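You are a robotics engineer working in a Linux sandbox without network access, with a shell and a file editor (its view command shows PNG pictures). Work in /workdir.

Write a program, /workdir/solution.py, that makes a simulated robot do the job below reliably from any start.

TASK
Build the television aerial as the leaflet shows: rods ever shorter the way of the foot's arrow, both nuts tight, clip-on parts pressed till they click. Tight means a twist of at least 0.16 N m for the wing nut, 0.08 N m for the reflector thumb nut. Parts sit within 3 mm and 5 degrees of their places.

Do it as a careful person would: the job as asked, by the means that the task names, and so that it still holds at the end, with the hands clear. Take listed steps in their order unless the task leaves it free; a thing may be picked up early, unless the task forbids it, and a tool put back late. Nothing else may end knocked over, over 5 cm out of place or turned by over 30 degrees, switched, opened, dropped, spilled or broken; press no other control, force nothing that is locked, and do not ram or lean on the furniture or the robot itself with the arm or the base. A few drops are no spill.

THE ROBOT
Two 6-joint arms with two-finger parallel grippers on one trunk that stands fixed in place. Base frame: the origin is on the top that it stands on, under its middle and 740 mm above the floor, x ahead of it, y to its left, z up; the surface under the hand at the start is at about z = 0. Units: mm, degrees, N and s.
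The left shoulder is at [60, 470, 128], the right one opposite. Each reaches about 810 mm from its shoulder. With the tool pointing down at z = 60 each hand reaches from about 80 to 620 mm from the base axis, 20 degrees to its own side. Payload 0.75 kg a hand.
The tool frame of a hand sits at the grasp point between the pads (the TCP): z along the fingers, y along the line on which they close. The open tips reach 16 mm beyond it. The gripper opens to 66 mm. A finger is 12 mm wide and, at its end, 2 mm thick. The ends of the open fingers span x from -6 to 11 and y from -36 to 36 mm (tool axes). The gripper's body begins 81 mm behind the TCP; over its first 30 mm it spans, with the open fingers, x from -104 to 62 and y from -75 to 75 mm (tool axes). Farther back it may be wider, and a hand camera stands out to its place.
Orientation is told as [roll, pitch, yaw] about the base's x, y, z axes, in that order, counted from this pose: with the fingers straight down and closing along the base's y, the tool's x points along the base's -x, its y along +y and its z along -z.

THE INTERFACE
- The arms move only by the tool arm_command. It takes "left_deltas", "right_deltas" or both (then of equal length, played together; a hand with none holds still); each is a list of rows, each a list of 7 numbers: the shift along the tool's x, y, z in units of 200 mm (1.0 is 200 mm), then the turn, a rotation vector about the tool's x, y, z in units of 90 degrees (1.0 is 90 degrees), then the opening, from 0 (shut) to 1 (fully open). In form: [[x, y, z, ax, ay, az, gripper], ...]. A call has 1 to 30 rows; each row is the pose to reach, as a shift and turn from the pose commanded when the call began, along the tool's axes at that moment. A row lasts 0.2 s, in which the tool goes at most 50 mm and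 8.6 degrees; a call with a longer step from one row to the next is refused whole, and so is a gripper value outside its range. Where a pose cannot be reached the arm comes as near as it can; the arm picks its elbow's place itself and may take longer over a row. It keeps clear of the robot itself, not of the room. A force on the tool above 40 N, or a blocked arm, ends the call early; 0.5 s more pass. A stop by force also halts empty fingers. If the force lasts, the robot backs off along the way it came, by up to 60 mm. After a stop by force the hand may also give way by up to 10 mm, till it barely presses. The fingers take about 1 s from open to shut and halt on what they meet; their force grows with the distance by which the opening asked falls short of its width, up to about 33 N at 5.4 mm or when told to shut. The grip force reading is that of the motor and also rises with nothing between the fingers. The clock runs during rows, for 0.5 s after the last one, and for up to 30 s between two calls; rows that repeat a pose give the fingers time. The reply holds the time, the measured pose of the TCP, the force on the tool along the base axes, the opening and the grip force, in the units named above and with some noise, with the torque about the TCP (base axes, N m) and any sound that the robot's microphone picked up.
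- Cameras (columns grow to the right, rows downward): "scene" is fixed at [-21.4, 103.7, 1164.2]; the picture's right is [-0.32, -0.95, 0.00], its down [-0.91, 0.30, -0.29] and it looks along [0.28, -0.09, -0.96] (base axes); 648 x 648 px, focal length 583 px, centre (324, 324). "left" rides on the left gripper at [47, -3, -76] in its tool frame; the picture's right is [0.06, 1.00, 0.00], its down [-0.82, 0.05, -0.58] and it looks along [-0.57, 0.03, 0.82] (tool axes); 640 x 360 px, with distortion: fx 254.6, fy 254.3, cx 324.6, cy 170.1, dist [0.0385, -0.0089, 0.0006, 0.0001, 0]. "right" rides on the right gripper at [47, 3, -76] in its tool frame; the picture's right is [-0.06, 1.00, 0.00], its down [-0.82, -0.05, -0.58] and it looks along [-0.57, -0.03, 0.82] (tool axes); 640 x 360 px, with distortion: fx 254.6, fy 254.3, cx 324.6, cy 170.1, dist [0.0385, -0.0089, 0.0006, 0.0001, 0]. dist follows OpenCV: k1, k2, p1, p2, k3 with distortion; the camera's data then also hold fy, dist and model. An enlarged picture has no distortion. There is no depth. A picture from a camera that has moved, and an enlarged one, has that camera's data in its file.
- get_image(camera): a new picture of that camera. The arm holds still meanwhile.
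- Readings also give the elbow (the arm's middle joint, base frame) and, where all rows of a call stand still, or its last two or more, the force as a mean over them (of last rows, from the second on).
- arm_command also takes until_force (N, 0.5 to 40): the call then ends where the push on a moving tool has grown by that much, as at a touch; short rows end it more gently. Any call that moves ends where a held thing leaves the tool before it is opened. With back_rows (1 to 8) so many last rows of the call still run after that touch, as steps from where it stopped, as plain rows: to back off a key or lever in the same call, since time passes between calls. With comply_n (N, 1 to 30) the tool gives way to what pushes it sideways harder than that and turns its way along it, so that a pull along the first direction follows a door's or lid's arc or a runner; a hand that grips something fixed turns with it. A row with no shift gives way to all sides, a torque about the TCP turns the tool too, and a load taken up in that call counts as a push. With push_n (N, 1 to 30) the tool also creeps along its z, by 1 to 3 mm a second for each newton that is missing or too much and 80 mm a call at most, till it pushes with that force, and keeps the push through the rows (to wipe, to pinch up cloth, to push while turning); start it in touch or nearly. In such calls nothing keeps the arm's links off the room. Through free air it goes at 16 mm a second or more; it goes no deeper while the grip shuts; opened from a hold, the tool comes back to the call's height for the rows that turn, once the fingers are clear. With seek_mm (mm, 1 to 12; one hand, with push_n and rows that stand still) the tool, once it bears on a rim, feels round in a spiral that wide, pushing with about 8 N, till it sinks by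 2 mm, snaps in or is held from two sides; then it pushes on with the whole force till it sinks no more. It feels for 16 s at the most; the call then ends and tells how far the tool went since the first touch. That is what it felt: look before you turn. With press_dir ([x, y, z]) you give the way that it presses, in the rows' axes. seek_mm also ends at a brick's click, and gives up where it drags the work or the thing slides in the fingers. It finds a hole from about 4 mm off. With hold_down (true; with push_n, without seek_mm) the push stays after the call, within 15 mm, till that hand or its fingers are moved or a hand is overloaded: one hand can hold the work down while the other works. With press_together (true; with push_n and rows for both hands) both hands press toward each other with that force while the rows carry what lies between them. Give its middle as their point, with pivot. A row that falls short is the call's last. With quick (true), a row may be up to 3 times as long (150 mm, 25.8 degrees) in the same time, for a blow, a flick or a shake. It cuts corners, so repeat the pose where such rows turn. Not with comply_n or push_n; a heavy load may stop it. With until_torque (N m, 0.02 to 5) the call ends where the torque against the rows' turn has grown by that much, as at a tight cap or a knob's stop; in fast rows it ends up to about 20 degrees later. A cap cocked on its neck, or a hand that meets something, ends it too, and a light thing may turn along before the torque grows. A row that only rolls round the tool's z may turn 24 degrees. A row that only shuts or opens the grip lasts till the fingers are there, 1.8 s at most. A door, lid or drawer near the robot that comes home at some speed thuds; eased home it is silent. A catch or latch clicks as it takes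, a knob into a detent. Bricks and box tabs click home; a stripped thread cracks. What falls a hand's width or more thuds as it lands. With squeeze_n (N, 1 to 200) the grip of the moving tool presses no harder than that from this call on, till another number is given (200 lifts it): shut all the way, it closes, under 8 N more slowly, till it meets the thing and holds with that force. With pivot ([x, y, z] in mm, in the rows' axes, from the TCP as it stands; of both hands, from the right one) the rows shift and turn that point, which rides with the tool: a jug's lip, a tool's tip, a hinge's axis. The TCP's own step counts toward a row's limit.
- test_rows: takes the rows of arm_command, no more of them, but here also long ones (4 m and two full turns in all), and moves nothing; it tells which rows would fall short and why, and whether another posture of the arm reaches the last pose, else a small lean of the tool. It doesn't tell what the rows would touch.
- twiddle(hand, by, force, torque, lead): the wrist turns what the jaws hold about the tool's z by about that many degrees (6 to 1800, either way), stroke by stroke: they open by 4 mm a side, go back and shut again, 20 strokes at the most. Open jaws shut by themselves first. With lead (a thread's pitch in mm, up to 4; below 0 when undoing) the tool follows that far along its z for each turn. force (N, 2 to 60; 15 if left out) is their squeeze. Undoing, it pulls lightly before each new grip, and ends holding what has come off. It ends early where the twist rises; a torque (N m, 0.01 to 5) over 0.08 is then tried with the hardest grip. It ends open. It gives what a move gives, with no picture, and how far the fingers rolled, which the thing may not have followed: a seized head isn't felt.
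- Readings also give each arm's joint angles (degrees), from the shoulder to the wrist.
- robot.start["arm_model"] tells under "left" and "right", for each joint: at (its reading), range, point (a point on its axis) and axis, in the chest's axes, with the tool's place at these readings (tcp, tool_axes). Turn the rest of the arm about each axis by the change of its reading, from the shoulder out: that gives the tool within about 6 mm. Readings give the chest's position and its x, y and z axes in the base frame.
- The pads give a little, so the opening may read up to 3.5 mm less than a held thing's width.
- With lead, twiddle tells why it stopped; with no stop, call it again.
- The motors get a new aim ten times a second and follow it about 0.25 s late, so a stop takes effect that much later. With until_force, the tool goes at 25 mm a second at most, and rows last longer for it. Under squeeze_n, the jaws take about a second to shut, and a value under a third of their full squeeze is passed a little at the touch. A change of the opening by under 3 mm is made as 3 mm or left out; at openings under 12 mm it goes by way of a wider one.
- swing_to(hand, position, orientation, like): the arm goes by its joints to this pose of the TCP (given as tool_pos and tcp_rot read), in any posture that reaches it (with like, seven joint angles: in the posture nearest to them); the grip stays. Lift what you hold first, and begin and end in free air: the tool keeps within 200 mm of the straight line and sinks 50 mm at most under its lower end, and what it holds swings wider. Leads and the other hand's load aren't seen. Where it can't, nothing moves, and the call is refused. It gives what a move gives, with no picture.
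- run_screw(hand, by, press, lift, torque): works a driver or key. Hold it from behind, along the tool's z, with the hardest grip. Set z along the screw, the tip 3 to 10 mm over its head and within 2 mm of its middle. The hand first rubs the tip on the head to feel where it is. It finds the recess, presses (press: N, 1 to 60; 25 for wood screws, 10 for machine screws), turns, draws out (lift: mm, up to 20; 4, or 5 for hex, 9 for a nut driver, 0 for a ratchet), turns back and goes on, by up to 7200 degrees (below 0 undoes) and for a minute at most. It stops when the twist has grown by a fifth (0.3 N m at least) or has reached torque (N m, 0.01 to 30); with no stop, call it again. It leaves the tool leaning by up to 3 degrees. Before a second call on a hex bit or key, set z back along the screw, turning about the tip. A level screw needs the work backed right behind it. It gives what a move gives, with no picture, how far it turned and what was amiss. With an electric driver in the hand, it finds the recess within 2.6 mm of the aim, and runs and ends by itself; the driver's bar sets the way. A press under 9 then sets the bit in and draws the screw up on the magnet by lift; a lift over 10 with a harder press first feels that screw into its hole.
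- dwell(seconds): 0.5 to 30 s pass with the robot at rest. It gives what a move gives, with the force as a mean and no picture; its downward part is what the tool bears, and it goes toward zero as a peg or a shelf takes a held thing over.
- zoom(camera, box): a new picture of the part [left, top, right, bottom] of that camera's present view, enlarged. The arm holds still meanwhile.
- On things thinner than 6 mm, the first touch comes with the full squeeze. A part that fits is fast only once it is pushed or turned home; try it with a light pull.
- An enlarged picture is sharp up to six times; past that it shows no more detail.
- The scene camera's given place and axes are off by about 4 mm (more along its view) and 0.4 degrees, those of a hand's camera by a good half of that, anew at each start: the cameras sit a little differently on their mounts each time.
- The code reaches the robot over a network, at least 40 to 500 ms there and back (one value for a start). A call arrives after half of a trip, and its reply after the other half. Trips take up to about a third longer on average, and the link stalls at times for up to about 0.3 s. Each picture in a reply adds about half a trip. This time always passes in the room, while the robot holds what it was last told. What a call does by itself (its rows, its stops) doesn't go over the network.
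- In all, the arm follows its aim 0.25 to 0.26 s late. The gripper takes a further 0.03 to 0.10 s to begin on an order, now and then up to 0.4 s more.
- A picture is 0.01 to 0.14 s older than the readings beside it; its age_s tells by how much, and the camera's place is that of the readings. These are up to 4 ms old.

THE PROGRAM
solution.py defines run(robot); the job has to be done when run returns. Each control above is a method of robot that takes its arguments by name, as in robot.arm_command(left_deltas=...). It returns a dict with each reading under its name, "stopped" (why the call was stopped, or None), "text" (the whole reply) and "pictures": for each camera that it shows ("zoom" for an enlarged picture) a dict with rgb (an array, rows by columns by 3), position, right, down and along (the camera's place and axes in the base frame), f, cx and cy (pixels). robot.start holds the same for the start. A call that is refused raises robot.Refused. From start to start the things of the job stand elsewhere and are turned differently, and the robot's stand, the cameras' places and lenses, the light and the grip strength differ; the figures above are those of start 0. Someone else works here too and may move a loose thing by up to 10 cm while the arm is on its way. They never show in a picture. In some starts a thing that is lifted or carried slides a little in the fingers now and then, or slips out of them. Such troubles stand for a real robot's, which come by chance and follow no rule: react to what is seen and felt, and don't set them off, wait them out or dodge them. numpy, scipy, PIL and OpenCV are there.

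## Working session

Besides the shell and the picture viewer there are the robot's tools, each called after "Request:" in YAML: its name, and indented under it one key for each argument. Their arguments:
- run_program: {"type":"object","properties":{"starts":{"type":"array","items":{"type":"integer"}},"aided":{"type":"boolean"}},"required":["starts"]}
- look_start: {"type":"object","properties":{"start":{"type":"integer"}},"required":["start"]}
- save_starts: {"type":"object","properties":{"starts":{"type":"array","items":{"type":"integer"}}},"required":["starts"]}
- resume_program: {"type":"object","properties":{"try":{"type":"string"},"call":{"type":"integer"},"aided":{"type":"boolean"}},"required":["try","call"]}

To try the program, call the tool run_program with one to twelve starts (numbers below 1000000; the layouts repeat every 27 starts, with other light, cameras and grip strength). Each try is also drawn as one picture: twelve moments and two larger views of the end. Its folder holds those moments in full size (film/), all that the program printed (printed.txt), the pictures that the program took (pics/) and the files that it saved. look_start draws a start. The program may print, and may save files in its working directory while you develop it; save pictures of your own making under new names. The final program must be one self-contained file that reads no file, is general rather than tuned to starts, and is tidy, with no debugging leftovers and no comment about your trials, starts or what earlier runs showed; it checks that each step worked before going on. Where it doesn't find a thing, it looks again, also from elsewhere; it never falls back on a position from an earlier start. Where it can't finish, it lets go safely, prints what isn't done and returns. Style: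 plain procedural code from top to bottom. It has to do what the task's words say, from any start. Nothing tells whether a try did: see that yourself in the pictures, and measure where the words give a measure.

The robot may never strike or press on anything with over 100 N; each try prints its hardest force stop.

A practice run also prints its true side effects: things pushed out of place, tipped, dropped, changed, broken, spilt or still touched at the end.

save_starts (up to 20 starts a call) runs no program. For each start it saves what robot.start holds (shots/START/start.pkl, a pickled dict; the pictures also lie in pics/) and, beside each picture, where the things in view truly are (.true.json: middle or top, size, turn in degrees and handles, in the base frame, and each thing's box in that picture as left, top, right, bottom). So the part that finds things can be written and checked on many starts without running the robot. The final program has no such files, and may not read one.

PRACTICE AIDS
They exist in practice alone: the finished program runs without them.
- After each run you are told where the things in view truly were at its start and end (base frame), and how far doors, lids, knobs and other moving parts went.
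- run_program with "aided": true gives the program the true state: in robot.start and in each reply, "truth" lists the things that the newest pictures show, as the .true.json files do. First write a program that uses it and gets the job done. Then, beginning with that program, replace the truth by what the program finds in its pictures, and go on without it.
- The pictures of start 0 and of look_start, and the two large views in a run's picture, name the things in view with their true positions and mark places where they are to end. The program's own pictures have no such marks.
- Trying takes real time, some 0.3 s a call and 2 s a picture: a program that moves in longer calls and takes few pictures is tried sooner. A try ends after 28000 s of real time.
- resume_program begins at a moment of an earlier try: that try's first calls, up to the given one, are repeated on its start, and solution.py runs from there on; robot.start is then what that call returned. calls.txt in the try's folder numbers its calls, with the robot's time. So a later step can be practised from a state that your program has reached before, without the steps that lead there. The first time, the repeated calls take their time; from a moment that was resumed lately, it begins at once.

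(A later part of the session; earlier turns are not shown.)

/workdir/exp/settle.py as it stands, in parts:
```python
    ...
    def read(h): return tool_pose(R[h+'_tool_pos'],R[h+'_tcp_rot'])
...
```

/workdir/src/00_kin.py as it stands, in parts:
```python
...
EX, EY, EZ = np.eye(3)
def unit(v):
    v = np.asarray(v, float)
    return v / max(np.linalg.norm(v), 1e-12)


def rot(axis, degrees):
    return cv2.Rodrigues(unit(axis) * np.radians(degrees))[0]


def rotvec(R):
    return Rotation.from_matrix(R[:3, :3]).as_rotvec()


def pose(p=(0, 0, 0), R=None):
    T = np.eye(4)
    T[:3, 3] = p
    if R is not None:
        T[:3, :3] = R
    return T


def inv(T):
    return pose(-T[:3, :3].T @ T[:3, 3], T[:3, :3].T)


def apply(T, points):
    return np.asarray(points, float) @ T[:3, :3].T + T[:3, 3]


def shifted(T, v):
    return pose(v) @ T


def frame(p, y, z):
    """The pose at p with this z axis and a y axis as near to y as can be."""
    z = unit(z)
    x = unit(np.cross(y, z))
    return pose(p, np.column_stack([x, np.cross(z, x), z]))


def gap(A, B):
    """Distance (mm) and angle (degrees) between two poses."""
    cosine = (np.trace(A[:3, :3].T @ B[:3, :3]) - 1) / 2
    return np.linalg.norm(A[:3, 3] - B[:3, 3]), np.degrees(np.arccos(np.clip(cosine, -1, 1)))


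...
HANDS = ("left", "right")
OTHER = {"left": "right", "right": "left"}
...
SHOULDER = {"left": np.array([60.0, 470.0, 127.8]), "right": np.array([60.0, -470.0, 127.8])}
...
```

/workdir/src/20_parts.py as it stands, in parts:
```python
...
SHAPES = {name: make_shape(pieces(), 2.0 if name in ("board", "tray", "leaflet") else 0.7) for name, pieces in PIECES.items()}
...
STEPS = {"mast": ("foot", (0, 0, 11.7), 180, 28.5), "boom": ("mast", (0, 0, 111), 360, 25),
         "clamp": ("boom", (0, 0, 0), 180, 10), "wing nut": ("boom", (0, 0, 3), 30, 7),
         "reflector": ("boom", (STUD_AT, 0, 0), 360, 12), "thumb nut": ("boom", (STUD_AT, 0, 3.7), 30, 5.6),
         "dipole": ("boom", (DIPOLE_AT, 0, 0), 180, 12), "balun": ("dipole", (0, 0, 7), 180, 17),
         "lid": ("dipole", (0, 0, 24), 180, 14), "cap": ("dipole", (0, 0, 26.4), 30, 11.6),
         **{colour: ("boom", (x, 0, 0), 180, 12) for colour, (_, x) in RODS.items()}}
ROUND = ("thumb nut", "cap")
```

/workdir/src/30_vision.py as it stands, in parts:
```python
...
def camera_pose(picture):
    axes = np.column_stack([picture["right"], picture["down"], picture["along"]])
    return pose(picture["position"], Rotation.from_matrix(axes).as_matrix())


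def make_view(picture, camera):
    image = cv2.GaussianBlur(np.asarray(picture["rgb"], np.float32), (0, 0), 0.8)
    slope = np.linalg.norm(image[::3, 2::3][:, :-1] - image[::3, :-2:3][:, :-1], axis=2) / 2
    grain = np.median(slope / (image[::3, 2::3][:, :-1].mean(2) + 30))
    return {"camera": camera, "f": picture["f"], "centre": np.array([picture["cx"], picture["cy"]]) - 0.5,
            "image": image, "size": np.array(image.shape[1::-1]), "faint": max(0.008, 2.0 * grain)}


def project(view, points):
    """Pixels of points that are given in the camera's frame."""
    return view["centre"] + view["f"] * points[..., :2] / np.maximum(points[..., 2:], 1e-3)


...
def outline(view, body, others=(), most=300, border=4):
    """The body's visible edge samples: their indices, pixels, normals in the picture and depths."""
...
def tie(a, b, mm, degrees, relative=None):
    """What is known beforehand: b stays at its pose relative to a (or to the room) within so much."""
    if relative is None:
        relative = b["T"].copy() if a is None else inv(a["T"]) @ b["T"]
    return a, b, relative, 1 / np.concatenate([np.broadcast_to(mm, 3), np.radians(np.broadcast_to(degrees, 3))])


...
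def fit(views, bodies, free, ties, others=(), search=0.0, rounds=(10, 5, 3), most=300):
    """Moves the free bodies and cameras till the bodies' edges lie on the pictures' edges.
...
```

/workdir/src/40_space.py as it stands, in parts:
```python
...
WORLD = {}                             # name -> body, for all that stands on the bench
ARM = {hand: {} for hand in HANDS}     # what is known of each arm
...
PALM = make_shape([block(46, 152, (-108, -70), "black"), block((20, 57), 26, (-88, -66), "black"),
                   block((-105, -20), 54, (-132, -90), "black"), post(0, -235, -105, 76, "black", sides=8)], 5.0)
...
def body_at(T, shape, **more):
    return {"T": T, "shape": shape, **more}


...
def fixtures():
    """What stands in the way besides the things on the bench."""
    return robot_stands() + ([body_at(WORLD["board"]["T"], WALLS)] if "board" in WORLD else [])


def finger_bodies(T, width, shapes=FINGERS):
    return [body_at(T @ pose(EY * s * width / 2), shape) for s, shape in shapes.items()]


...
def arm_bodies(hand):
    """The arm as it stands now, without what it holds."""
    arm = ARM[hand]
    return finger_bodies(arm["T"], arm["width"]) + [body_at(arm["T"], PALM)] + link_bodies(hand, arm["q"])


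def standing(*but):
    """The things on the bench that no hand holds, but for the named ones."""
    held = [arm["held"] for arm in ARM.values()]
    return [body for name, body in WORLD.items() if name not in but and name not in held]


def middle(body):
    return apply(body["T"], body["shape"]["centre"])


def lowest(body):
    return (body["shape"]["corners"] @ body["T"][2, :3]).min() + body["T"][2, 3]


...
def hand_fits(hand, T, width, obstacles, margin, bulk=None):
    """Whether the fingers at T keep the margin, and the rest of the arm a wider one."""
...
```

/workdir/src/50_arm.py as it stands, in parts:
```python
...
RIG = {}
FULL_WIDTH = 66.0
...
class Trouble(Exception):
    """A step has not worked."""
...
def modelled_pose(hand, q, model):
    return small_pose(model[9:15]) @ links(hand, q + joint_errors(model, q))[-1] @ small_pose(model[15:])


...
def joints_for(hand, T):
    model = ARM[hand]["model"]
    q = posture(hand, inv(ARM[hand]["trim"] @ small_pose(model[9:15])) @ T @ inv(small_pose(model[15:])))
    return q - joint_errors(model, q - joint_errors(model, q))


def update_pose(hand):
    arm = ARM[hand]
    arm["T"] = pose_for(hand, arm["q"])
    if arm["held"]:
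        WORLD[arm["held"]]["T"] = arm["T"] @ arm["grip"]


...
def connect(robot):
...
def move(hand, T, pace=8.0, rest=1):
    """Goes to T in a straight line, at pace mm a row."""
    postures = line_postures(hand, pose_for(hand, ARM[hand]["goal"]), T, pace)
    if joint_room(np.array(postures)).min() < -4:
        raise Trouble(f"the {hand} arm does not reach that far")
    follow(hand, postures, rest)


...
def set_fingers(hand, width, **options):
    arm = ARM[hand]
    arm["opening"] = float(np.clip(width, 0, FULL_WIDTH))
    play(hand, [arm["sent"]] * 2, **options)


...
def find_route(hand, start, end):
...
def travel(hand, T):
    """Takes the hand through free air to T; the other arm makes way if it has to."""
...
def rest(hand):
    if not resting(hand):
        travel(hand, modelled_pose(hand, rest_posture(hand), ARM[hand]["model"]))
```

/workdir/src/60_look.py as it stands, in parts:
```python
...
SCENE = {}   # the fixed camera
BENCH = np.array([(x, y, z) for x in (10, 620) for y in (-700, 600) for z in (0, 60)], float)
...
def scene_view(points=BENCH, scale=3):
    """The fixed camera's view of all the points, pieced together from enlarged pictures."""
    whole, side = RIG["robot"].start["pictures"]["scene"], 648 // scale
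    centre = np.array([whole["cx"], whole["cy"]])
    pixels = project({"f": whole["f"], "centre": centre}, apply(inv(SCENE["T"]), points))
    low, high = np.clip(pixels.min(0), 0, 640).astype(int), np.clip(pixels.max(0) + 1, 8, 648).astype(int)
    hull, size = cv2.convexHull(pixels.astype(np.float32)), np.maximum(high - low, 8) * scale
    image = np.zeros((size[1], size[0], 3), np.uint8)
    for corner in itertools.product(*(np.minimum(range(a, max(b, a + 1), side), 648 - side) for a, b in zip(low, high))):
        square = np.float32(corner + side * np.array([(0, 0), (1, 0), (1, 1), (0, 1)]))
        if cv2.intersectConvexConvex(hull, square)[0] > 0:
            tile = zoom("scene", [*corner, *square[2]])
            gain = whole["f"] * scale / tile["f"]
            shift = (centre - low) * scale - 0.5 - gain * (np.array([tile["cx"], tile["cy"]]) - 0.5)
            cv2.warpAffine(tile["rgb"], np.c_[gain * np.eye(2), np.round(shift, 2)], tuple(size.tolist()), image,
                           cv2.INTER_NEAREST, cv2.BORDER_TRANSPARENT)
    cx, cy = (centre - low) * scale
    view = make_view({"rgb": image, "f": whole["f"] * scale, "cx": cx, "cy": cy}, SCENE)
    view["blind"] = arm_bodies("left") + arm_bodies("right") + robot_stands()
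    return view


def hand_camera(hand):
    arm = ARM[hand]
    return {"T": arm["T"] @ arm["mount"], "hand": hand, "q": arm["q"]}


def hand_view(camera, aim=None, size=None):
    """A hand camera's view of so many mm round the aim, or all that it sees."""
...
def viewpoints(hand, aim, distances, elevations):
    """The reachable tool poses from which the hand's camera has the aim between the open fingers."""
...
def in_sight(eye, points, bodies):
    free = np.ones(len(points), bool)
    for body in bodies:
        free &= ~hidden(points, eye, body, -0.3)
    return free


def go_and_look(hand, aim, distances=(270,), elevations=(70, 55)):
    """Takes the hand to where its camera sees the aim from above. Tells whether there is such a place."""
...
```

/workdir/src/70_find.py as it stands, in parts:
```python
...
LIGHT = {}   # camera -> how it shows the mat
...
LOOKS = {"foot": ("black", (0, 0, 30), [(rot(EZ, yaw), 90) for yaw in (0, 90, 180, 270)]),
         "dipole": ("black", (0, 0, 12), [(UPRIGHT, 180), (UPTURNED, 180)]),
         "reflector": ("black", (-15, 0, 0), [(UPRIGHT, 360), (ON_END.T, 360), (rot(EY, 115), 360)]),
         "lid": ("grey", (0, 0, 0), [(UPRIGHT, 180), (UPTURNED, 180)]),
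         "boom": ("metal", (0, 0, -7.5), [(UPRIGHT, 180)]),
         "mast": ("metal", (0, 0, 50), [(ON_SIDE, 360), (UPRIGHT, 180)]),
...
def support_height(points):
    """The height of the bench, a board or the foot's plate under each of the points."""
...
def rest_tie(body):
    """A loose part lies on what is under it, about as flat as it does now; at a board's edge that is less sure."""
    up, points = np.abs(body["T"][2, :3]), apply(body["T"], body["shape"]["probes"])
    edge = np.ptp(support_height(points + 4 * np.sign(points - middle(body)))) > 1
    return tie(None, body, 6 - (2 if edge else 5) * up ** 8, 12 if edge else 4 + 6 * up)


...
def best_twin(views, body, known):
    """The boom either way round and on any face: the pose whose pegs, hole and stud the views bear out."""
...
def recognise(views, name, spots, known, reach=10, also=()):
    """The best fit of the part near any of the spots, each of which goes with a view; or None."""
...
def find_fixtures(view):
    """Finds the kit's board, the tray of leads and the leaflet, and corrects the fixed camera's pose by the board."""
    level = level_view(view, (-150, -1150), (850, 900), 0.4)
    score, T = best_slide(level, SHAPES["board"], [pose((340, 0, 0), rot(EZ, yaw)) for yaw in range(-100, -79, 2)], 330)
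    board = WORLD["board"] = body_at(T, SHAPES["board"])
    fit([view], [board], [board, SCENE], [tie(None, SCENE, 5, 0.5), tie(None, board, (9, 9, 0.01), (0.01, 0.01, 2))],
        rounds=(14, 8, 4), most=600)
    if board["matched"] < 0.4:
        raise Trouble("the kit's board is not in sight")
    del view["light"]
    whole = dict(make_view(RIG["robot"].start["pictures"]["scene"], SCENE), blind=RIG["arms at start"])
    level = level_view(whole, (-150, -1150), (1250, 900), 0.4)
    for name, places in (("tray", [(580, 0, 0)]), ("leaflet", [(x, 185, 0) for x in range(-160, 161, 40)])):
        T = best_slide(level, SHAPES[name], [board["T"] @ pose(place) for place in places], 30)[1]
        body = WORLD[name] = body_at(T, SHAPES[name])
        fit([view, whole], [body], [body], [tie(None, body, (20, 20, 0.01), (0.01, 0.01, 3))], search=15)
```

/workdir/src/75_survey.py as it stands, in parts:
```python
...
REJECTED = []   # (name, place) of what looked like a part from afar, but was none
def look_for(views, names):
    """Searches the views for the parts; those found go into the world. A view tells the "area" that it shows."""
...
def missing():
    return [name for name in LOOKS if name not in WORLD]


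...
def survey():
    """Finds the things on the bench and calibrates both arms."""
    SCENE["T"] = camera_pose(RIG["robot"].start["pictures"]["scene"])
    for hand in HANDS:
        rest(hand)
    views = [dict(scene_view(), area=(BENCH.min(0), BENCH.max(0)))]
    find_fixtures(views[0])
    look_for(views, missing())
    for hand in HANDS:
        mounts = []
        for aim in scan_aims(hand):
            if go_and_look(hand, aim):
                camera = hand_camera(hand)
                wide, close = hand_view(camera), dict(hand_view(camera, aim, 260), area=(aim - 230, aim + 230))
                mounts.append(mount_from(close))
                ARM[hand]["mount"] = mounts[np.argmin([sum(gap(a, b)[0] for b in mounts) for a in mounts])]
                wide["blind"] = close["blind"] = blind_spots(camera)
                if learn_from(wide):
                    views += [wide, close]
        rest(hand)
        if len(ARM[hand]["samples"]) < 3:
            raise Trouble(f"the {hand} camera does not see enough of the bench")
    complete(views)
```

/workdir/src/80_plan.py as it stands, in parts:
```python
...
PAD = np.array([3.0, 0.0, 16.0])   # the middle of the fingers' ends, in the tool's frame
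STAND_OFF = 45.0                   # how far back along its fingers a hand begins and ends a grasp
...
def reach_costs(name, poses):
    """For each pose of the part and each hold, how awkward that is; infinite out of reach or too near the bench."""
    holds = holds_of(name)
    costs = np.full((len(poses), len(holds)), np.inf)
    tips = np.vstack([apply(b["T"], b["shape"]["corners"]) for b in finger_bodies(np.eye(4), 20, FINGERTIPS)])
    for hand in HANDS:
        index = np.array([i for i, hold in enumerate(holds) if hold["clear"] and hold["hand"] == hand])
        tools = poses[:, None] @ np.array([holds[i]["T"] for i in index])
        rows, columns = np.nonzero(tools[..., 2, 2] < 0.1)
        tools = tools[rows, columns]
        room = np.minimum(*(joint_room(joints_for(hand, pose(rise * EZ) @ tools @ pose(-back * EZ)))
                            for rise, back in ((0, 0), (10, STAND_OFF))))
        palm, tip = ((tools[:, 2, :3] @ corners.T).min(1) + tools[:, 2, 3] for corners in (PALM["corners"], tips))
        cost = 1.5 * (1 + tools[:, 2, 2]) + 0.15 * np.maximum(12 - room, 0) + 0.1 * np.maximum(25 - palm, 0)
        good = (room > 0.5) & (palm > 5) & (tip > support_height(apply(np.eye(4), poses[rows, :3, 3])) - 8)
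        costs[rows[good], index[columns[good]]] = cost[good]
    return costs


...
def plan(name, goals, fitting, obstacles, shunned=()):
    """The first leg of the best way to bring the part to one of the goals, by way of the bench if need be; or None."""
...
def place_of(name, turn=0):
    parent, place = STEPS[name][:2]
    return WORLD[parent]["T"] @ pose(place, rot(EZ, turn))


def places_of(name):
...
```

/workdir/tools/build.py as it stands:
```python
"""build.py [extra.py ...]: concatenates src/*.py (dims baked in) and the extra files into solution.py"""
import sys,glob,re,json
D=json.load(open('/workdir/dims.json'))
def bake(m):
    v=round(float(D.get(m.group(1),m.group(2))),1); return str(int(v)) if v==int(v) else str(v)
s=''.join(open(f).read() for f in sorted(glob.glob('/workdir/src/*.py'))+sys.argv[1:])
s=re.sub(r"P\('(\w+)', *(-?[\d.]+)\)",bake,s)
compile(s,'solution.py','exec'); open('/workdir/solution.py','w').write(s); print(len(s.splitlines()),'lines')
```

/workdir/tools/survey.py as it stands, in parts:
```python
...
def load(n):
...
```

```bash
cd /workdir && cat > src/85_measure.py <<'E'


# ---------------------------------------------------------------- measuring from close by

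FITTED = ["foot"]   # what has been built so far; each of its parts knows its "seat" on the one under it


def shows(view, body):
    local = apply(inv(view["camera"]["T"]), middle(body))
    off = np.abs(project(view, local) - view["size"] / 2) - view["size"] / 2
    return local[2] < body["shape"]["radius"] or off.max() * local[2] < 1.3 * body["shape"]["radius"] * view["f"]


def observe(views, loose=None, search=0.0):
    """Corrects the hands' poses, their grips and the aerial's pose by the views, and that of one loose part."""
    cameras = {view["camera"]["hand"]: view["camera"] for view in views}
    bodies = [body for body in WORLD.values() if any(shows(view, body) for view in views)]
    held, nodes, ties, before = [arm["held"] for arm in ARM.values()], [], [], []
    for hand, camera in cameras.items():
        arm = ARM[hand]
        nodes.append(camera)
        ties.append(tie(None, camera, 1.5, 0.4, modelled_pose(hand, arm["q"], arm["model"]) @ arm["mount"]))
        if arm["held"]:
            pads = {"T": camera["T"] @ inv(arm["mount"]) @ pose(PAD)}
            nodes += [pads, WORLD[arm["held"]]]
            ties += [tie(camera, pads, (2, 0.5, 2), (2, 6, 2)), tie(pads, nodes[-1], 0.01, 0.01)]
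    for name, body in WORLD.items():
        if name == loose:
            ties.append(resting_tie(name))
        elif name == "foot":
            ties.append(tie(None, body, (1.5, 1.5, 0.02), (0.02, 0.02, 1)))
        elif name in FITTED:
            play = 1.0 if name == "mast" else 0.4
            ties.append(tie(WORLD[STEPS[name][0]], body, play, 1.5 * play, body["seat"]))
        elif name not in held and any(body is b for b in bodies):
            ties.append(tie(None, body, 0.8, min(2, 50 / body["shape"]["radius"])))
            before.append((body, body["T"]))
        else:
            continue
        nodes.append(body)
    fit(views, bodies, nodes, ties, WORLD.values(), search, rounds=(12, 7, 4, 3), most=500)
    for body, T in before:
        body["T"] = T
    for hand, camera in cameras.items():
        arm = ARM[hand]
        tool = camera["T"] @ inv(arm["mount"])
        arm["trim"] = tool @ inv(modelled_pose(hand, arm["q"], arm["model"]))
        if arm["held"]:
            arm["grip"] = inv(tool) @ WORLD[arm["held"]]["T"]
        update_pose(hand)


def resting_tie(name):
    """A part that lies nearly flat on one level lies quite flat there."""
    body = WORLD[name]
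    T, upward = body["T"], np.argmax(np.abs(body["T"][2, :3]))
    axis, points = T[:3, upward] * np.sign(T[2, upward]), apply(T, body["shape"]["probes"])
    ground = support_height(points[points[:, 2] < points[:, 2].min() + 9])
    if name == "mast" or axis[2] < np.cos(np.radians(8 if body["shape"]["radius"] < 60 else 2)) or np.ptp(ground) > 1:
        return rest_tie(body)
    flat = pose(middle(body), rot(np.cross(axis, EZ), np.degrees(np.arccos(min(axis[2], 1))))) @ pose(-middle(body)) @ T
    rise = ground[0] - lowest(body_at(flat, body["shape"]))
    up = np.arange(3) == upward
    return tie(None, body, np.where(up, 0.4, 6), np.where(up, 10, 0.5), shifted(flat, rise * EZ)) if abs(rise) < 3 else rest_tie(body)


def part_views(camera, body):
    """Enlarged views that cover the part, and last a wide one."""
    shape = body["shape"]
    length = shape["high"] - shape["low"]
    count = int(length.max() / 110) + 1
    steps = (np.arange(count) - (count - 1) / 2)[:, None] * np.eye(3)[np.argmax(length)] * length.max() / count
    size = np.linalg.norm(length) + 25 if count == 1 else 130
    aims = [aim for aim in apply(body["T"], shape["centre"] + steps) if unit(apply(inv(camera["T"]), aim))[2] > 0.62]
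    return [hand_view(camera, aim, size) for aim in aims] + [hand_view(camera, middle(body), max(260, 2.3 * shape["radius"]))]


def like_before(name, T, before):
    """Of the poses in which the part looks as at T, the nearest to the one before; a round one has its x axis level."""
    turn = 180 if name == "wing nut" else STEPS[name][2] if name in STEPS else 360
    if name in ROUND:
        x = np.cross(T[:3, 2], EZ) if abs(T[2, 2]) < 0.9 else before[:3, 0]
        T = frame(T[:3, 3], np.cross(T[:3, 2], x), T[:3, 2])
    return min((T @ pose(R=rot(EZ, angle)) for angle in range(0, 360, max(turn, 180))), key=lambda twin: gap(twin, before)[1])


def inspect(name):
    """Looks from close by at where a loose part is thought to lie. Tells whether it is there."""
    body, known = WORLD[name], standing(name)
    aim, far = middle(body), 170 + 0.45 * body["shape"]["radius"]
    for hand in sorted(HANDS, key=lambda hand: np.linalg.norm(aim - SHOULDER[hand])):
        if ARM[hand]["held"] or not go_and_look(hand, aim, (far, far + 50), (65, 50)):
            continue
        views = part_views(hand_camera(hand), body)
        whole = views[0] if len(views) == 2 else views[-1]
        found = recognise([whole], name, [(whole, apply(body["T"], LOOKS[name][1]))], known, also=[body["T"]])
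        if found["score"] < 0.9:
            del WORLD[name]
            look_for([dict(views[-1], area=(aim - 170, aim + 170))], [name])
            return False
        WORLD[name] = found
        observe(views, name)
        if name == "boom":
            found["T"] = best_twin(views[:-1], found, known)
        found["T"] = like_before(name, found["T"], body["T"])
        return True
    raise Trouble(f"no camera gets a look at the {name}")


def search(name):
    """Looks for a part all over the bench: with the fixed camera, and then with the hands'."""
    for hand in HANDS:
        rest(hand)
    look_for([dict(scene_view(), area=(BENCH.min(0), BENCH.max(0)))], [name])
    aims = [np.array([x, y, 10.0]) for x in (60, 230, 400) for y in range(-680, 600, 170)]
    while aims and name not in WORLD:
        aim = aims.pop(0)
        hand = "left" if aim[1] > 0 else "right"
        if go_and_look(hand, aim, (250, 320), (75, 55)):
            look_for([dict(hand_view(hand_camera(hand), aim, 260), area=(aim - 200, aim + 200))], [name])


def locate(name):
    """Makes sure of how a loose part lies now."""
    for _ in range(8):
        if name not in WORLD:
            search(name)
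        if name not in WORLD:
            break
        place = middle(WORLD[name])
        if inspect(name):
            return
        REJECTED.append((name, place))
    raise Trouble(f"the {name} is not to be found")


def station(hand, aim, subjects, coming=()):
    """Takes the free hand to where its camera sees the subjects round the aim well, and from aside of the other one."""
    obstacles = [*WORLD.values(), *fixtures(), *arm_bodies(OTHER[hand]), *coming]
    screens = [*WORLD.values(), *arm_bodies(OTHER[hand])]
    other = unit((ARM[OTHER[hand]]["T"] @ ARM[OTHER[hand]]["mount"])[:3, 3] * [1, 1, 0] - aim * [1, 1, 0])
    groups = [apply(body["T"], body["shape"]["probes"]) for body in subjects]
    groups = [points[np.argsort(np.linalg.norm(points - aim, axis=1))[:90:2]] for points in groups]
    worth, ranked = {}, []
    for order, T in enumerate(viewpoints(hand, aim, (180, 230, 290), (15, 28, 42))):
        eye = (T @ ARM[hand]["mount"])[:3, 3]
        key = tuple(np.round(eye))
        if key not in worth:
            seen = min(in_sight(eye, points, screens).mean() for points in groups)
            aside = 1 - (unit((eye - aim) * [1, 1, 0]) @ other) ** 2
            worth[key] = (0.05 + seen) * (0.4 + aside) * (1.4 - unit(eye - aim)[2]) / (100 + np.linalg.norm(eye - aim))
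        ranked.append((worth[key] / (1 + order / 1000), T))
    set_fingers(hand, FULL_WIDTH)
    for _, T in sorted(ranked, key=lambda entry: -entry[0])[:150]:
        if hand_fits(hand, T, FULL_WIDTH, obstacles, 25, 25) and find_route(hand, ARM[hand]["goal"], joints_for(hand, T)):
            travel(hand, T)
            return
    raise Trouble(f"the {hand} camera has no place to watch from")


def close_look(aim, size=60, hands=HANDS, search=0.0):
    cameras = [hand_camera(hand) for hand in hands]
    observe([hand_view(camera, aim, zoomed) for camera in cameras for zoomed in (size, 3.5 * size)], search=search)
E
cat > src/88_handle.py <<'E'


# ---------------------------------------------------------------- taking, putting down and fitting

def pad_point(hand):
    return apply(ARM[hand]["T"], PAD)


def check_grip(hand):
    """Raises Trouble, and forgets the part, if the fingers are no longer as far apart as it is wide."""
    arm = ARM[hand]
    if not -4.5 < arm["width"] - arm["hold"]["width"] < 3:
        raise Trouble(f"the {arm['held']} is not in the fingers")


def pick_up(leg):
    name, hold = leg["name"], leg["hold"]
    hand, body = hold["hand"], WORLD[leg["name"]]
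    arm, opening = ARM[hand], hold["width"] + 2 * leg["room"]
    above = body["T"] @ hold["T"] @ pose(-STAND_OFF * EZ)
    set_fingers(hand, FULL_WIDTH if hand_fits(hand, above, FULL_WIDTH, standing() + fixtures(), 8) else opening)
    travel(hand, above)
    before = body["T"]
    observe(part_views(hand_camera(hand), body), name, search=4)
    if body["matched"] < 0.55 or gap(before, body["T"])[0] > 10:
        body["T"] = before
        raise Trouble(f"the {name} does not lie as it did")
    body["T"] = like_before(name, body["T"], before)
    set_fingers(hand, opening)
    tool = body["T"] @ hold["T"]
    settle(hand, tool @ pose(-14 * EZ), 0.8, 2.0, axis=tool[:3, 2])
    settle(hand, tool, 0.8, 0.8, axis=tool[:3, 2], tries=4)
    set_fingers(hand, 0)
    arm.update(held=name, hold=hold, grip=inv(hold["T"]))
    check_grip(hand)
    move(hand, shifted(tool, 40 * EZ), 4.0)
    check_grip(hand)
    camera = hand_camera(hand)
    observe([hand_view(camera, pad_point(hand), size) for size in (60, 220)], search=3)


def let_go(hand, room):
    """Opens the fingers and draws the hand back along them."""
    arm = ARM[hand]
    arm["held"] = None
    set_fingers(hand, arm["hold"]["width"] + 2 * room)
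    move(hand, arm["T"] @ pose(-STAND_OFF * EZ), 5.0)


def put_down(leg):
    name, hand = leg["name"], leg["hold"]["hand"]
    arm, shape = ARM[hand], SHAPES[name]
    tool = leg["to"] @ leg["stands"]["T"]
    tool = shifted(tool, EZ * (lowest(body_at(leg["to"], shape)) - lowest(body_at(tool @ arm["grip"], shape))))
    travel(hand, shifted(tool, 35 * EZ))
    check_grip(hand)
    settle(hand, shifted(tool, 5 * EZ), 2.0, 1.0)
    move(hand, shifted(tool, -1.5 * EZ), 1.5)
    let_go(hand, leg["room there"])
    WORLD[name]["T"] = leg["to"]


def over_place(hand, turn, height):
    """The tool's pose that has the held part so high over its place."""
    arm = ARM[hand]
    return place_of(arm["held"], turn) @ pose(height * EZ) @ inv(arm["grip"])


def offset(name, turn):
    """Where the part is, as seen from its place."""
    return inv(place_of(name, turn)) @ WORLD[name]["T"]


def line_up(hand, turn, height):
    """Brings the held part to stand right over its place, going by both cameras."""
    arm = ARM[hand]
    name = arm["held"]
    for attempt in range(6):
        close_look(apply(place_of(name, turn), STEPS[name][3] * EZ), search=4 * (attempt == 0))
        off = offset(name, turn)
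        if np.linalg.norm(off[:2, 3]) < 0.5 and abs(off[2, 3] - height) < 2 and gap(off, np.eye(4))[1] < 1.5:
            return
        settle(hand, over_place(hand, turn, height), 0.35, 1.0, point=arm["grip"][:3, 3])
        check_grip(hand)


def bring_to_place(leg):
    name, hand = leg["name"], leg["hold"]["hand"]
    parent, _, _, entry = STEPS[name]
    turn = round(np.degrees(rotvec(inv(place_of(name)) @ leg["to"])[2]) / 30) * 30
    travel(hand, over_place(hand, turn, entry + 14))
    check_grip(hand)
    seated = over_place(hand, turn, 0)
    station(OTHER[hand], apply(place_of(name), entry * EZ), [WORLD[name], WORLD[parent]],
            finger_bodies(seated, FULL_WIDTH) + [body_at(seated, PALM)])
    line_up(hand, turn, entry + 3)
    return turn
E
python3 - <<'E'
p='/workdir/src/80_plan.py'; s=open(p).read()
s=s.replace("cost = 1.5 * (1 + tools[:, 2, 2]) +","cost = 1.2 * np.arccos(np.minimum(-tools[:, 2, 2], 1)) +")
open(p,'w').write(s)
p='/workdir/src/60_look.py'; s=open(p).read()
s=s.replace('''whole, side = RIG["robot"].start["pictures"]["scene"], 648 // scale''','''whole, side = SCENE["picture"], 648 // scale''')
open(p,'w').write(s)
p='/workdir/src/70_find.py'; s=open(p).read()
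s=s.replace('''make_view(RIG["robot"].start["pictures"]["scene"], SCENE)''','''make_view(SCENE["picture"], SCENE)''')
open(p,'w').write(s)
p='/workdir/src/75_survey.py'; s=open(p).read()
s=s.replace('''    SCENE["T"] = camera_pose(RIG["robot"].start["pictures"]["scene"])
''','''    picture = RIG["robot"].start["pictures"]["scene"]
    SCENE.update(picture=picture, T=camera_pose(picture))
''')
open(p,'w').write(s)
E
cat runs/012_start2/calls.txt | head -20
cat > exp/harness.py <<'E'


# ================= development harness (not part of the final program)
import pickle, time, traceback, os, json, sys, functools
np.set_printoptions(precision=2, suppress=True, linewidth=200)
DEV = {"n": 0, "pic": 0}
LOG = open("log.txt", "w", buffering=1)
def log(*a): print(f"[{DEV['n']}]", *a, file=LOG)
class Proxy:
    def __init__(s, robot): s.r = robot; s.start = robot.start; s.Refused = robot.Refused
    def __getattr__(s, name):
        def call(**k):
            DEV["n"] += 1
            r = getattr(s.r, name)(**k)
            if name not in ("zoom", "get_image"):
                extra = {a: b for a, b in r.items() if not a.startswith(("left_", "right_", "chest")) and a not in ("text", "pictures", "clock", "truth") and b}
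                if extra: log("   !", name, extra)
                DEV["text"] = r["text"]
            return r
        return call
def checkpoint(label):
    world = {k: {a: b for a, b in v.items() if a != "shape"} for k, v in WORLD.items()}
    pickle.dump(dict(n=DEV["n"], world=world, arm=ARM, scene=SCENE, light=LIGHT, rejected=REJECTED, fitted=FITTED), open(f"ck_{label}.pkl".replace(" ", "_"), "wb"))
    log("checkpoint", label)
def restore(path, robot):
    d = pickle.load(open(path, "rb")); RIG["robot"] = robot
    WORLD.clear(); WORLD.update({k: dict(v, shape=SHAPES[k]) for k, v in d["world"].items()})
    for h in HANDS: ARM[h].clear(); ARM[h].update(d["arm"][h])
    SCENE.update(d["scene"]); LIGHT.update(d["light"]); REJECTED[:] = d["rejected"]; FITTED[:] = d["fitted"]; DEV["n"] = d["n"]
def drawn(view, bodies):
    im = (255 * (np.clip(view["image"][..., ::-1], 0, 255) / 255.) ** 0.7).astype(np.uint8).copy()
    for b in bodies:
        if shows(view, b):
            for u, v in np.round(outline(view, b, list(WORLD.values()), 1200)[1]).astype(int): im[v, u] = (255, 0, 255)
    return im
def brief(v):
    if isinstance(v, np.ndarray) and v.shape == (4, 4): return f"T{v[:3,3].round(1)}"
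    if isinstance(v, dict): return f"leg({v['name']},{v['hold']['hand']},w{v['hold']['width']},room {v['room']},legs {v['legs']})" if "legs" in v else "{..}"
    if isinstance(v, (list, tuple)) and len(v) and isinstance(v[0], (dict, np.ndarray)): return f"[{len(v)}]"
    return str(np.round(v, 2) if isinstance(v, (float, np.ndarray)) else v)
def traced(name):
    f = globals()[name]
    def g(*a, **k):
        log(">", name, *map(brief, a), *(f"{x}={brief(y)}" for x, y in k.items()))
        try: r = f(*a, **k)
        except Trouble as e: log("<", name, "TROUBLE", e); raise
        if r is not None: log("<", name, brief(r))
        return r
    globals()[name] = g
_observe = observe
def observe(views, loose=None, search=0.0):
    for b in WORLD.values(): b["seen"] = 0
    old = {k: b["T"] for k, b in WORLD.items()}; tools = {h: ARM[h]["T"] for h in HANDS}; grips = {h: ARM[h].get("grip") for h in HANDS}
    _observe(views, loose, search)
    hands = sorted({v["camera"]["hand"] for v in views})
    log("  observe", " ".join(f"{h} d{ARM[h]['T'][:3,3]-tools[h][:3,3]}/{gap(tools[h],ARM[h]['T'])[1]:.1f}" for h in hands),
        " ".join(f"{k}:{b['matched']:.2f}x{b['seen']}" for k, b in WORLD.items() if b["seen"]),
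        f"moved {middle(WORLD[loose])-apply(old[loose],SHAPES[loose]['centre'])}/{gap(old[loose],WORLD[loose]['T'])[1]:.1f}" if loose else "")
    for h in hands:
        if ARM[h]["held"]:
            n = ARM[h]["held"]; e = ARM[h]["grip"] @ ARM[h]["hold"]["T"]
            log("     grip", apply(e, PAD) - PAD, np.degrees(rotvec(e)), "width", ARM[h]["width"])
    ims = [cv2.resize(drawn(v, WORLD.values()), (640, 358)) for v in views][:4]
    ims += [ims[0] * 0] * (len(ims) % 2)
    cv2.imwrite(f"o{DEV['n']:04d}.jpg", np.vstack([np.hstack(ims[i:i + 2]) for i in range(0, len(ims), 2)]))
_settle = settle
def settle(hand, T, across=0.45, along=1.2, point=(0, 0, 12), axis=EZ, tries=10):
    n = DEV["n"]; r = _settle(hand, T, across, along, point, axis, tries)
    log("  settle", r, DEV["n"] - n, "calls, miss", apply(ARM[hand]["T"], point) - apply(T, point), f"{gap(T, ARM[hand]['T'])[1]:.1f} bias", ARM[hand]["bias"], "F", ARM[hand]["force"])
    return r
_offset = offset
def offset(name, turn):
    r = _offset(name, turn); log("  offset", name, r[:3, 3], np.degrees(rotvec(r))); return r
def begin(robot):
    robot = Proxy(robot)
    if os.path.exists("/workdir/resume.txt"):
        restore(open("/workdir/resume.txt").read().strip(), robot); return True
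    connect(robot); return False
def finish():
    log("cpu", round(time.process_time())); print("calls", DEV["n"], "cpu", round(time.process_time()))
E
cat > exp/t1.py <<'E'
for _n in "travel inspect search plan pick_up put_down station line_up let_go set_fingers".split(): traced(_n)
def state(hand):
    a = ARM[hand]; log("   q-sent", a["q"] - a["sent"] - a["bias"], "F", a["force"], "M", a["torque"], "w", a["width"])
def simple(name):
    for i in range(4):
        locate(name)
        leg = plan(name, places_of(name), True, standing(name) + fixtures())
        pick_up(leg)
        if leg["last"]: break
        put_down(leg)
    hand = leg["hold"]["hand"]; turn = bring_to_place(leg); checkpoint("over_" + name)
    entry = STEPS[name][3]
    for h in (entry - 3, 0, -4):
        move(hand, over_place(hand, turn, h), 1.5); offset(name, turn); state(hand)
    close_look(apply(place_of(name), entry * EZ)); offset(name, turn)
    let_go(hand, leg["room there"])
    WORLD[name]["seat"] = pose(STEPS[name][1], rot(EZ, turn)); FITTED.append(name)
    close_look(apply(place_of(name), entry * EZ)); offset(name, turn)
    if name == "mast" and turn: WORLD[name]["T"] = WORLD[name]["T"] @ pose(R=rot(EZ, 180)); WORLD[name]["seat"] = pose(STEPS[name][1])
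    checkpoint(name)
def run(robot):
    try:
        if not begin(robot): survey(); checkpoint("survey")
        log(missing())
        for name in ("mast", "boom", "clamp"):
            if name not in FITTED: simple(name)
    except Exception: traceback.print_exc(); traceback.print_exc(file=LOG)
    finish()
E
python3 tools/build.py exp/harness.py exp/t1.py
```

```text
1 0.9 s swing_to
2 7.4 s arm_command
3 8.2 s swing_to
4 11.2 s arm_command
5 11.4 s zoom
6 11.6 s zoom
7 11.9 s zoom
8 12.1 s zoom
9 12.4 s zoom
10 12.6 s zoom
11 13.0 s zoom
12 13.3 s zoom
13 29.5 s arm_command
14 29.7 s zoom
15 29.9 s zoom
16 34.5 s arm_command
17 34.6 s zoom
18 34.9 s zoom
19 41.4 s arm_command
20 41.6 s zoom
2042 lines
```

Request:
run_program:
  starts: [0,1]

```text
start 0: the program ran to its end; ended at 389 s after 298 calls; force stops 0; side effects: none; picture: runs/013_start0/film.png
truly, at the start (base frame, mm): aerial boom middle [103.0, -77.0, 12.0], turned -95.0 degrees; boom clamp middle [158.0, -344.0, 10.0], turned 174.0 degrees; reflector grid middle [411.0, 456.0, 58.0], turned 97.0 degrees; balun board middle [400.0, 285.0, 24.0], turned -90.0 degrees; aerial mast middle [151.0, 312.0, 15.0], turned 7.0 degrees; wing nut middle [229.0, -373.0, 15.0], turned 19.0 degrees; red aerial rod middle [385.0, -330.0, 21.0], turned -90.0 degrees; orange aerial rod middle [385.0, -225.0, 21.0], turned -90.0 degrees; yellow aerial rod middle [385.0, -400.0, 21.0], turned -90.0 degrees; green aerial rod middle [385.0, -295.0, 21.0], turned -90.0 degrees; blue aerial rod middle [385.0, -365.0, 21.0], turned -90.0 degrees; white aerial rod middle [385.0, -260.0, 21.0], turned -90.0 degrees; reflector thumb nut middle [177.0, -306.0, 15.0], turned -132.0 degrees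; dipole loop middle [360.0, 350.0, 26.0], turned -90.0 degrees; grey dipole lid middle [298.0, 257.0, 13.0], turned -127.0 degrees; red dust cap middle [469.0, 307.0, 17.0], turned 77.0 degrees
truly, at the end (base frame, mm): aerial boom middle [376.0, 98.0, 120.0], turned -91.0 degrees; boom clamp middle [158.0, -344.0, 10.0], turned 174.0 degrees; reflector grid middle [411.0, 456.0, 58.0], turned 97.0 degrees; balun board middle [402.0, 291.0, 24.0], turned -97.0 degrees; aerial mast middle [365.0, 30.0, 84.0], turned 90.0 degrees; wing nut middle [231.0, -372.0, 15.0], turned 19.0 degrees; red aerial rod middle [385.0, -330.0, 21.0], turned -90.0 degrees; orange aerial rod middle [385.0, -225.0, 21.0], turned -90.0 degrees; yellow aerial rod middle [385.0, -400.0, 21.0], turned -90.0 degrees; green aerial rod middle [385.0, -295.0, 21.0], turned -90.0 degrees; blue aerial rod middle [385.0, -365.0, 21.0], turned -90.0 degrees; white aerial rod middle [385.0, -260.0, 21.0], turned -90.0 degrees; reflector thumb nut middle [177.0, -306.0, 15.0], turned -132.0 degrees; dipole loop middle [360.0, 350.0, 26.0], turned -90.0 degrees; grey dipole lid middle [298.0, 257.0, 13.0], turned -127.0 degrees; red dust cap middle [469.0, 307.0, 17.0], turned 77.0 degrees
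Traceback (most recent call last):
  File "solution.py", line 2040, in run
    if name not in FITTED: simple(name)
                           ~~~~~~^^^^^^
  File "solution.py", line 2022, in simple
    pick_up(leg)
    ~~~~~~~^^^^^
  File "solution.py", line 1979, in g
    try: r = f(*a, **k)
             ~^^^^^^^^^
  File "solution.py", line 1872, in pick_up
    check_grip(hand)
    ~~~~~~~~~~^^^^^^
  File "solution.py", line 1850, in check_grip
    raise Trouble(f"the {arm['held']} is not in the fingers")
<run_path>.Trouble: the clamp is not in the fingers
calls 298 cpu 57

start 1: the program ran to its end; ended at 109 s after 50 calls; force stops 0; side effects: none; picture: runs/013_start1/film.png
truly, at the start (base frame, mm): aerial boom middle [205.0, 20.0, 20.0], turned -90.0 degrees; boom clamp middle [113.0, -293.0, 6.0], turned -138.0 degrees; reflector grid middle [388.0, 418.0, 58.0], turned -86.0 degrees; balun board middle [400.0, 285.0, 24.0], turned -90.0 degrees; aerial mast middle [168.0, 307.0, 18.0], turned 142.0 degrees; wing nut middle [213.0, -397.0, 15.0], turned 169.0 degrees; red aerial rod middle [385.0, -330.0, 21.0], turned -90.0 degrees; orange aerial rod middle [385.0, -225.0, 21.0], turned -90.0 degrees; yellow aerial rod middle [385.0, -400.0, 21.0], turned -90.0 degrees; green aerial rod middle [385.0, -295.0, 21.0], turned -90.0 degrees; blue aerial rod middle [385.0, -365.0, 21.0], turned -90.0 degrees; white aerial rod middle [385.0, -260.0, 21.0], turned -90.0 degrees; reflector thumb nut middle [273.0, -269.0, 15.0], turned 37.0 degrees; dipole loop middle [360.0, 350.0, 26.0], turned -90.0 degrees; grey dipole lid middle [315.0, 285.0, 13.0], turned -90.0 degrees; aerial foot middle [365.0, 30.0, 28.0], turned -90.0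 degrees
truly, at the end (base frame, mm): aerial boom middle [205.0, 20.0, 20.0], turned -90.0 degrees; boom clamp middle [113.0, -293.0, 6.0], turned -138.0 degrees; reflector grid middle [388.0, 418.0, 58.0], turned -86.0 degrees; balun board middle [400.0, 285.0, 24.0], turned -90.0 degrees; aerial mast middle [168.0, 307.0, 18.0], turned 142.0 degrees; wing nut middle [213.0, -397.0, 15.0], turned 169.0 degrees; red aerial rod middle [385.0, -330.0, 21.0], turned -90.0 degrees; orange aerial rod middle [385.0, -225.0, 21.0], turned -90.0 degrees; yellow aerial rod middle [385.0, -400.0, 21.0], turned -90.0 degrees; green aerial rod middle [385.0, -295.0, 21.0], turned -90.0 degrees; blue aerial rod middle [385.0, -365.0, 21.0], turned -90.0 degrees; white aerial rod middle [385.0, -260.0, 21.0], turned -90.0 degrees; reflector thumb nut middle [273.0, -269.0, 15.0], turned 37.0 degrees; dipole loop middle [360.0, 350.0, 26.0], turned -90.0 degrees; grey dipole lid middle [315.0, 285.0, 13.0], turned -90.0 degrees; red dust cap middle [508.0, 296.0, 17.0], turned -93.0 degrees
Traceback (most recent call last):
  File "solution.py", line 2040, in run
    if name not in FITTED: simple(name)
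                           ~~~~~~^^^^^^
  File "solution.py", line 2022, in simple
    pick_up(leg)
    ~~~~~~~^^^^^
  File "solution.py", line 1979, in g
    try: r = f(*a, **k)
             ~^^^^^^^^^
  File "solution.py", line 1859, in pick_up
    travel(hand, above)
    ~~~~~~^^^^^^^^^^^^^
  File "solution.py", line 1979, in g
    try: r = f(*a, **k)
             ~^^^^^^^^^
  File "solution.py", line 930, in travel
    raise Trouble(f"the {hand} arm has not arrived")
<run_path>.Trouble: the left arm has not arrived
calls 50 cpu 24
```

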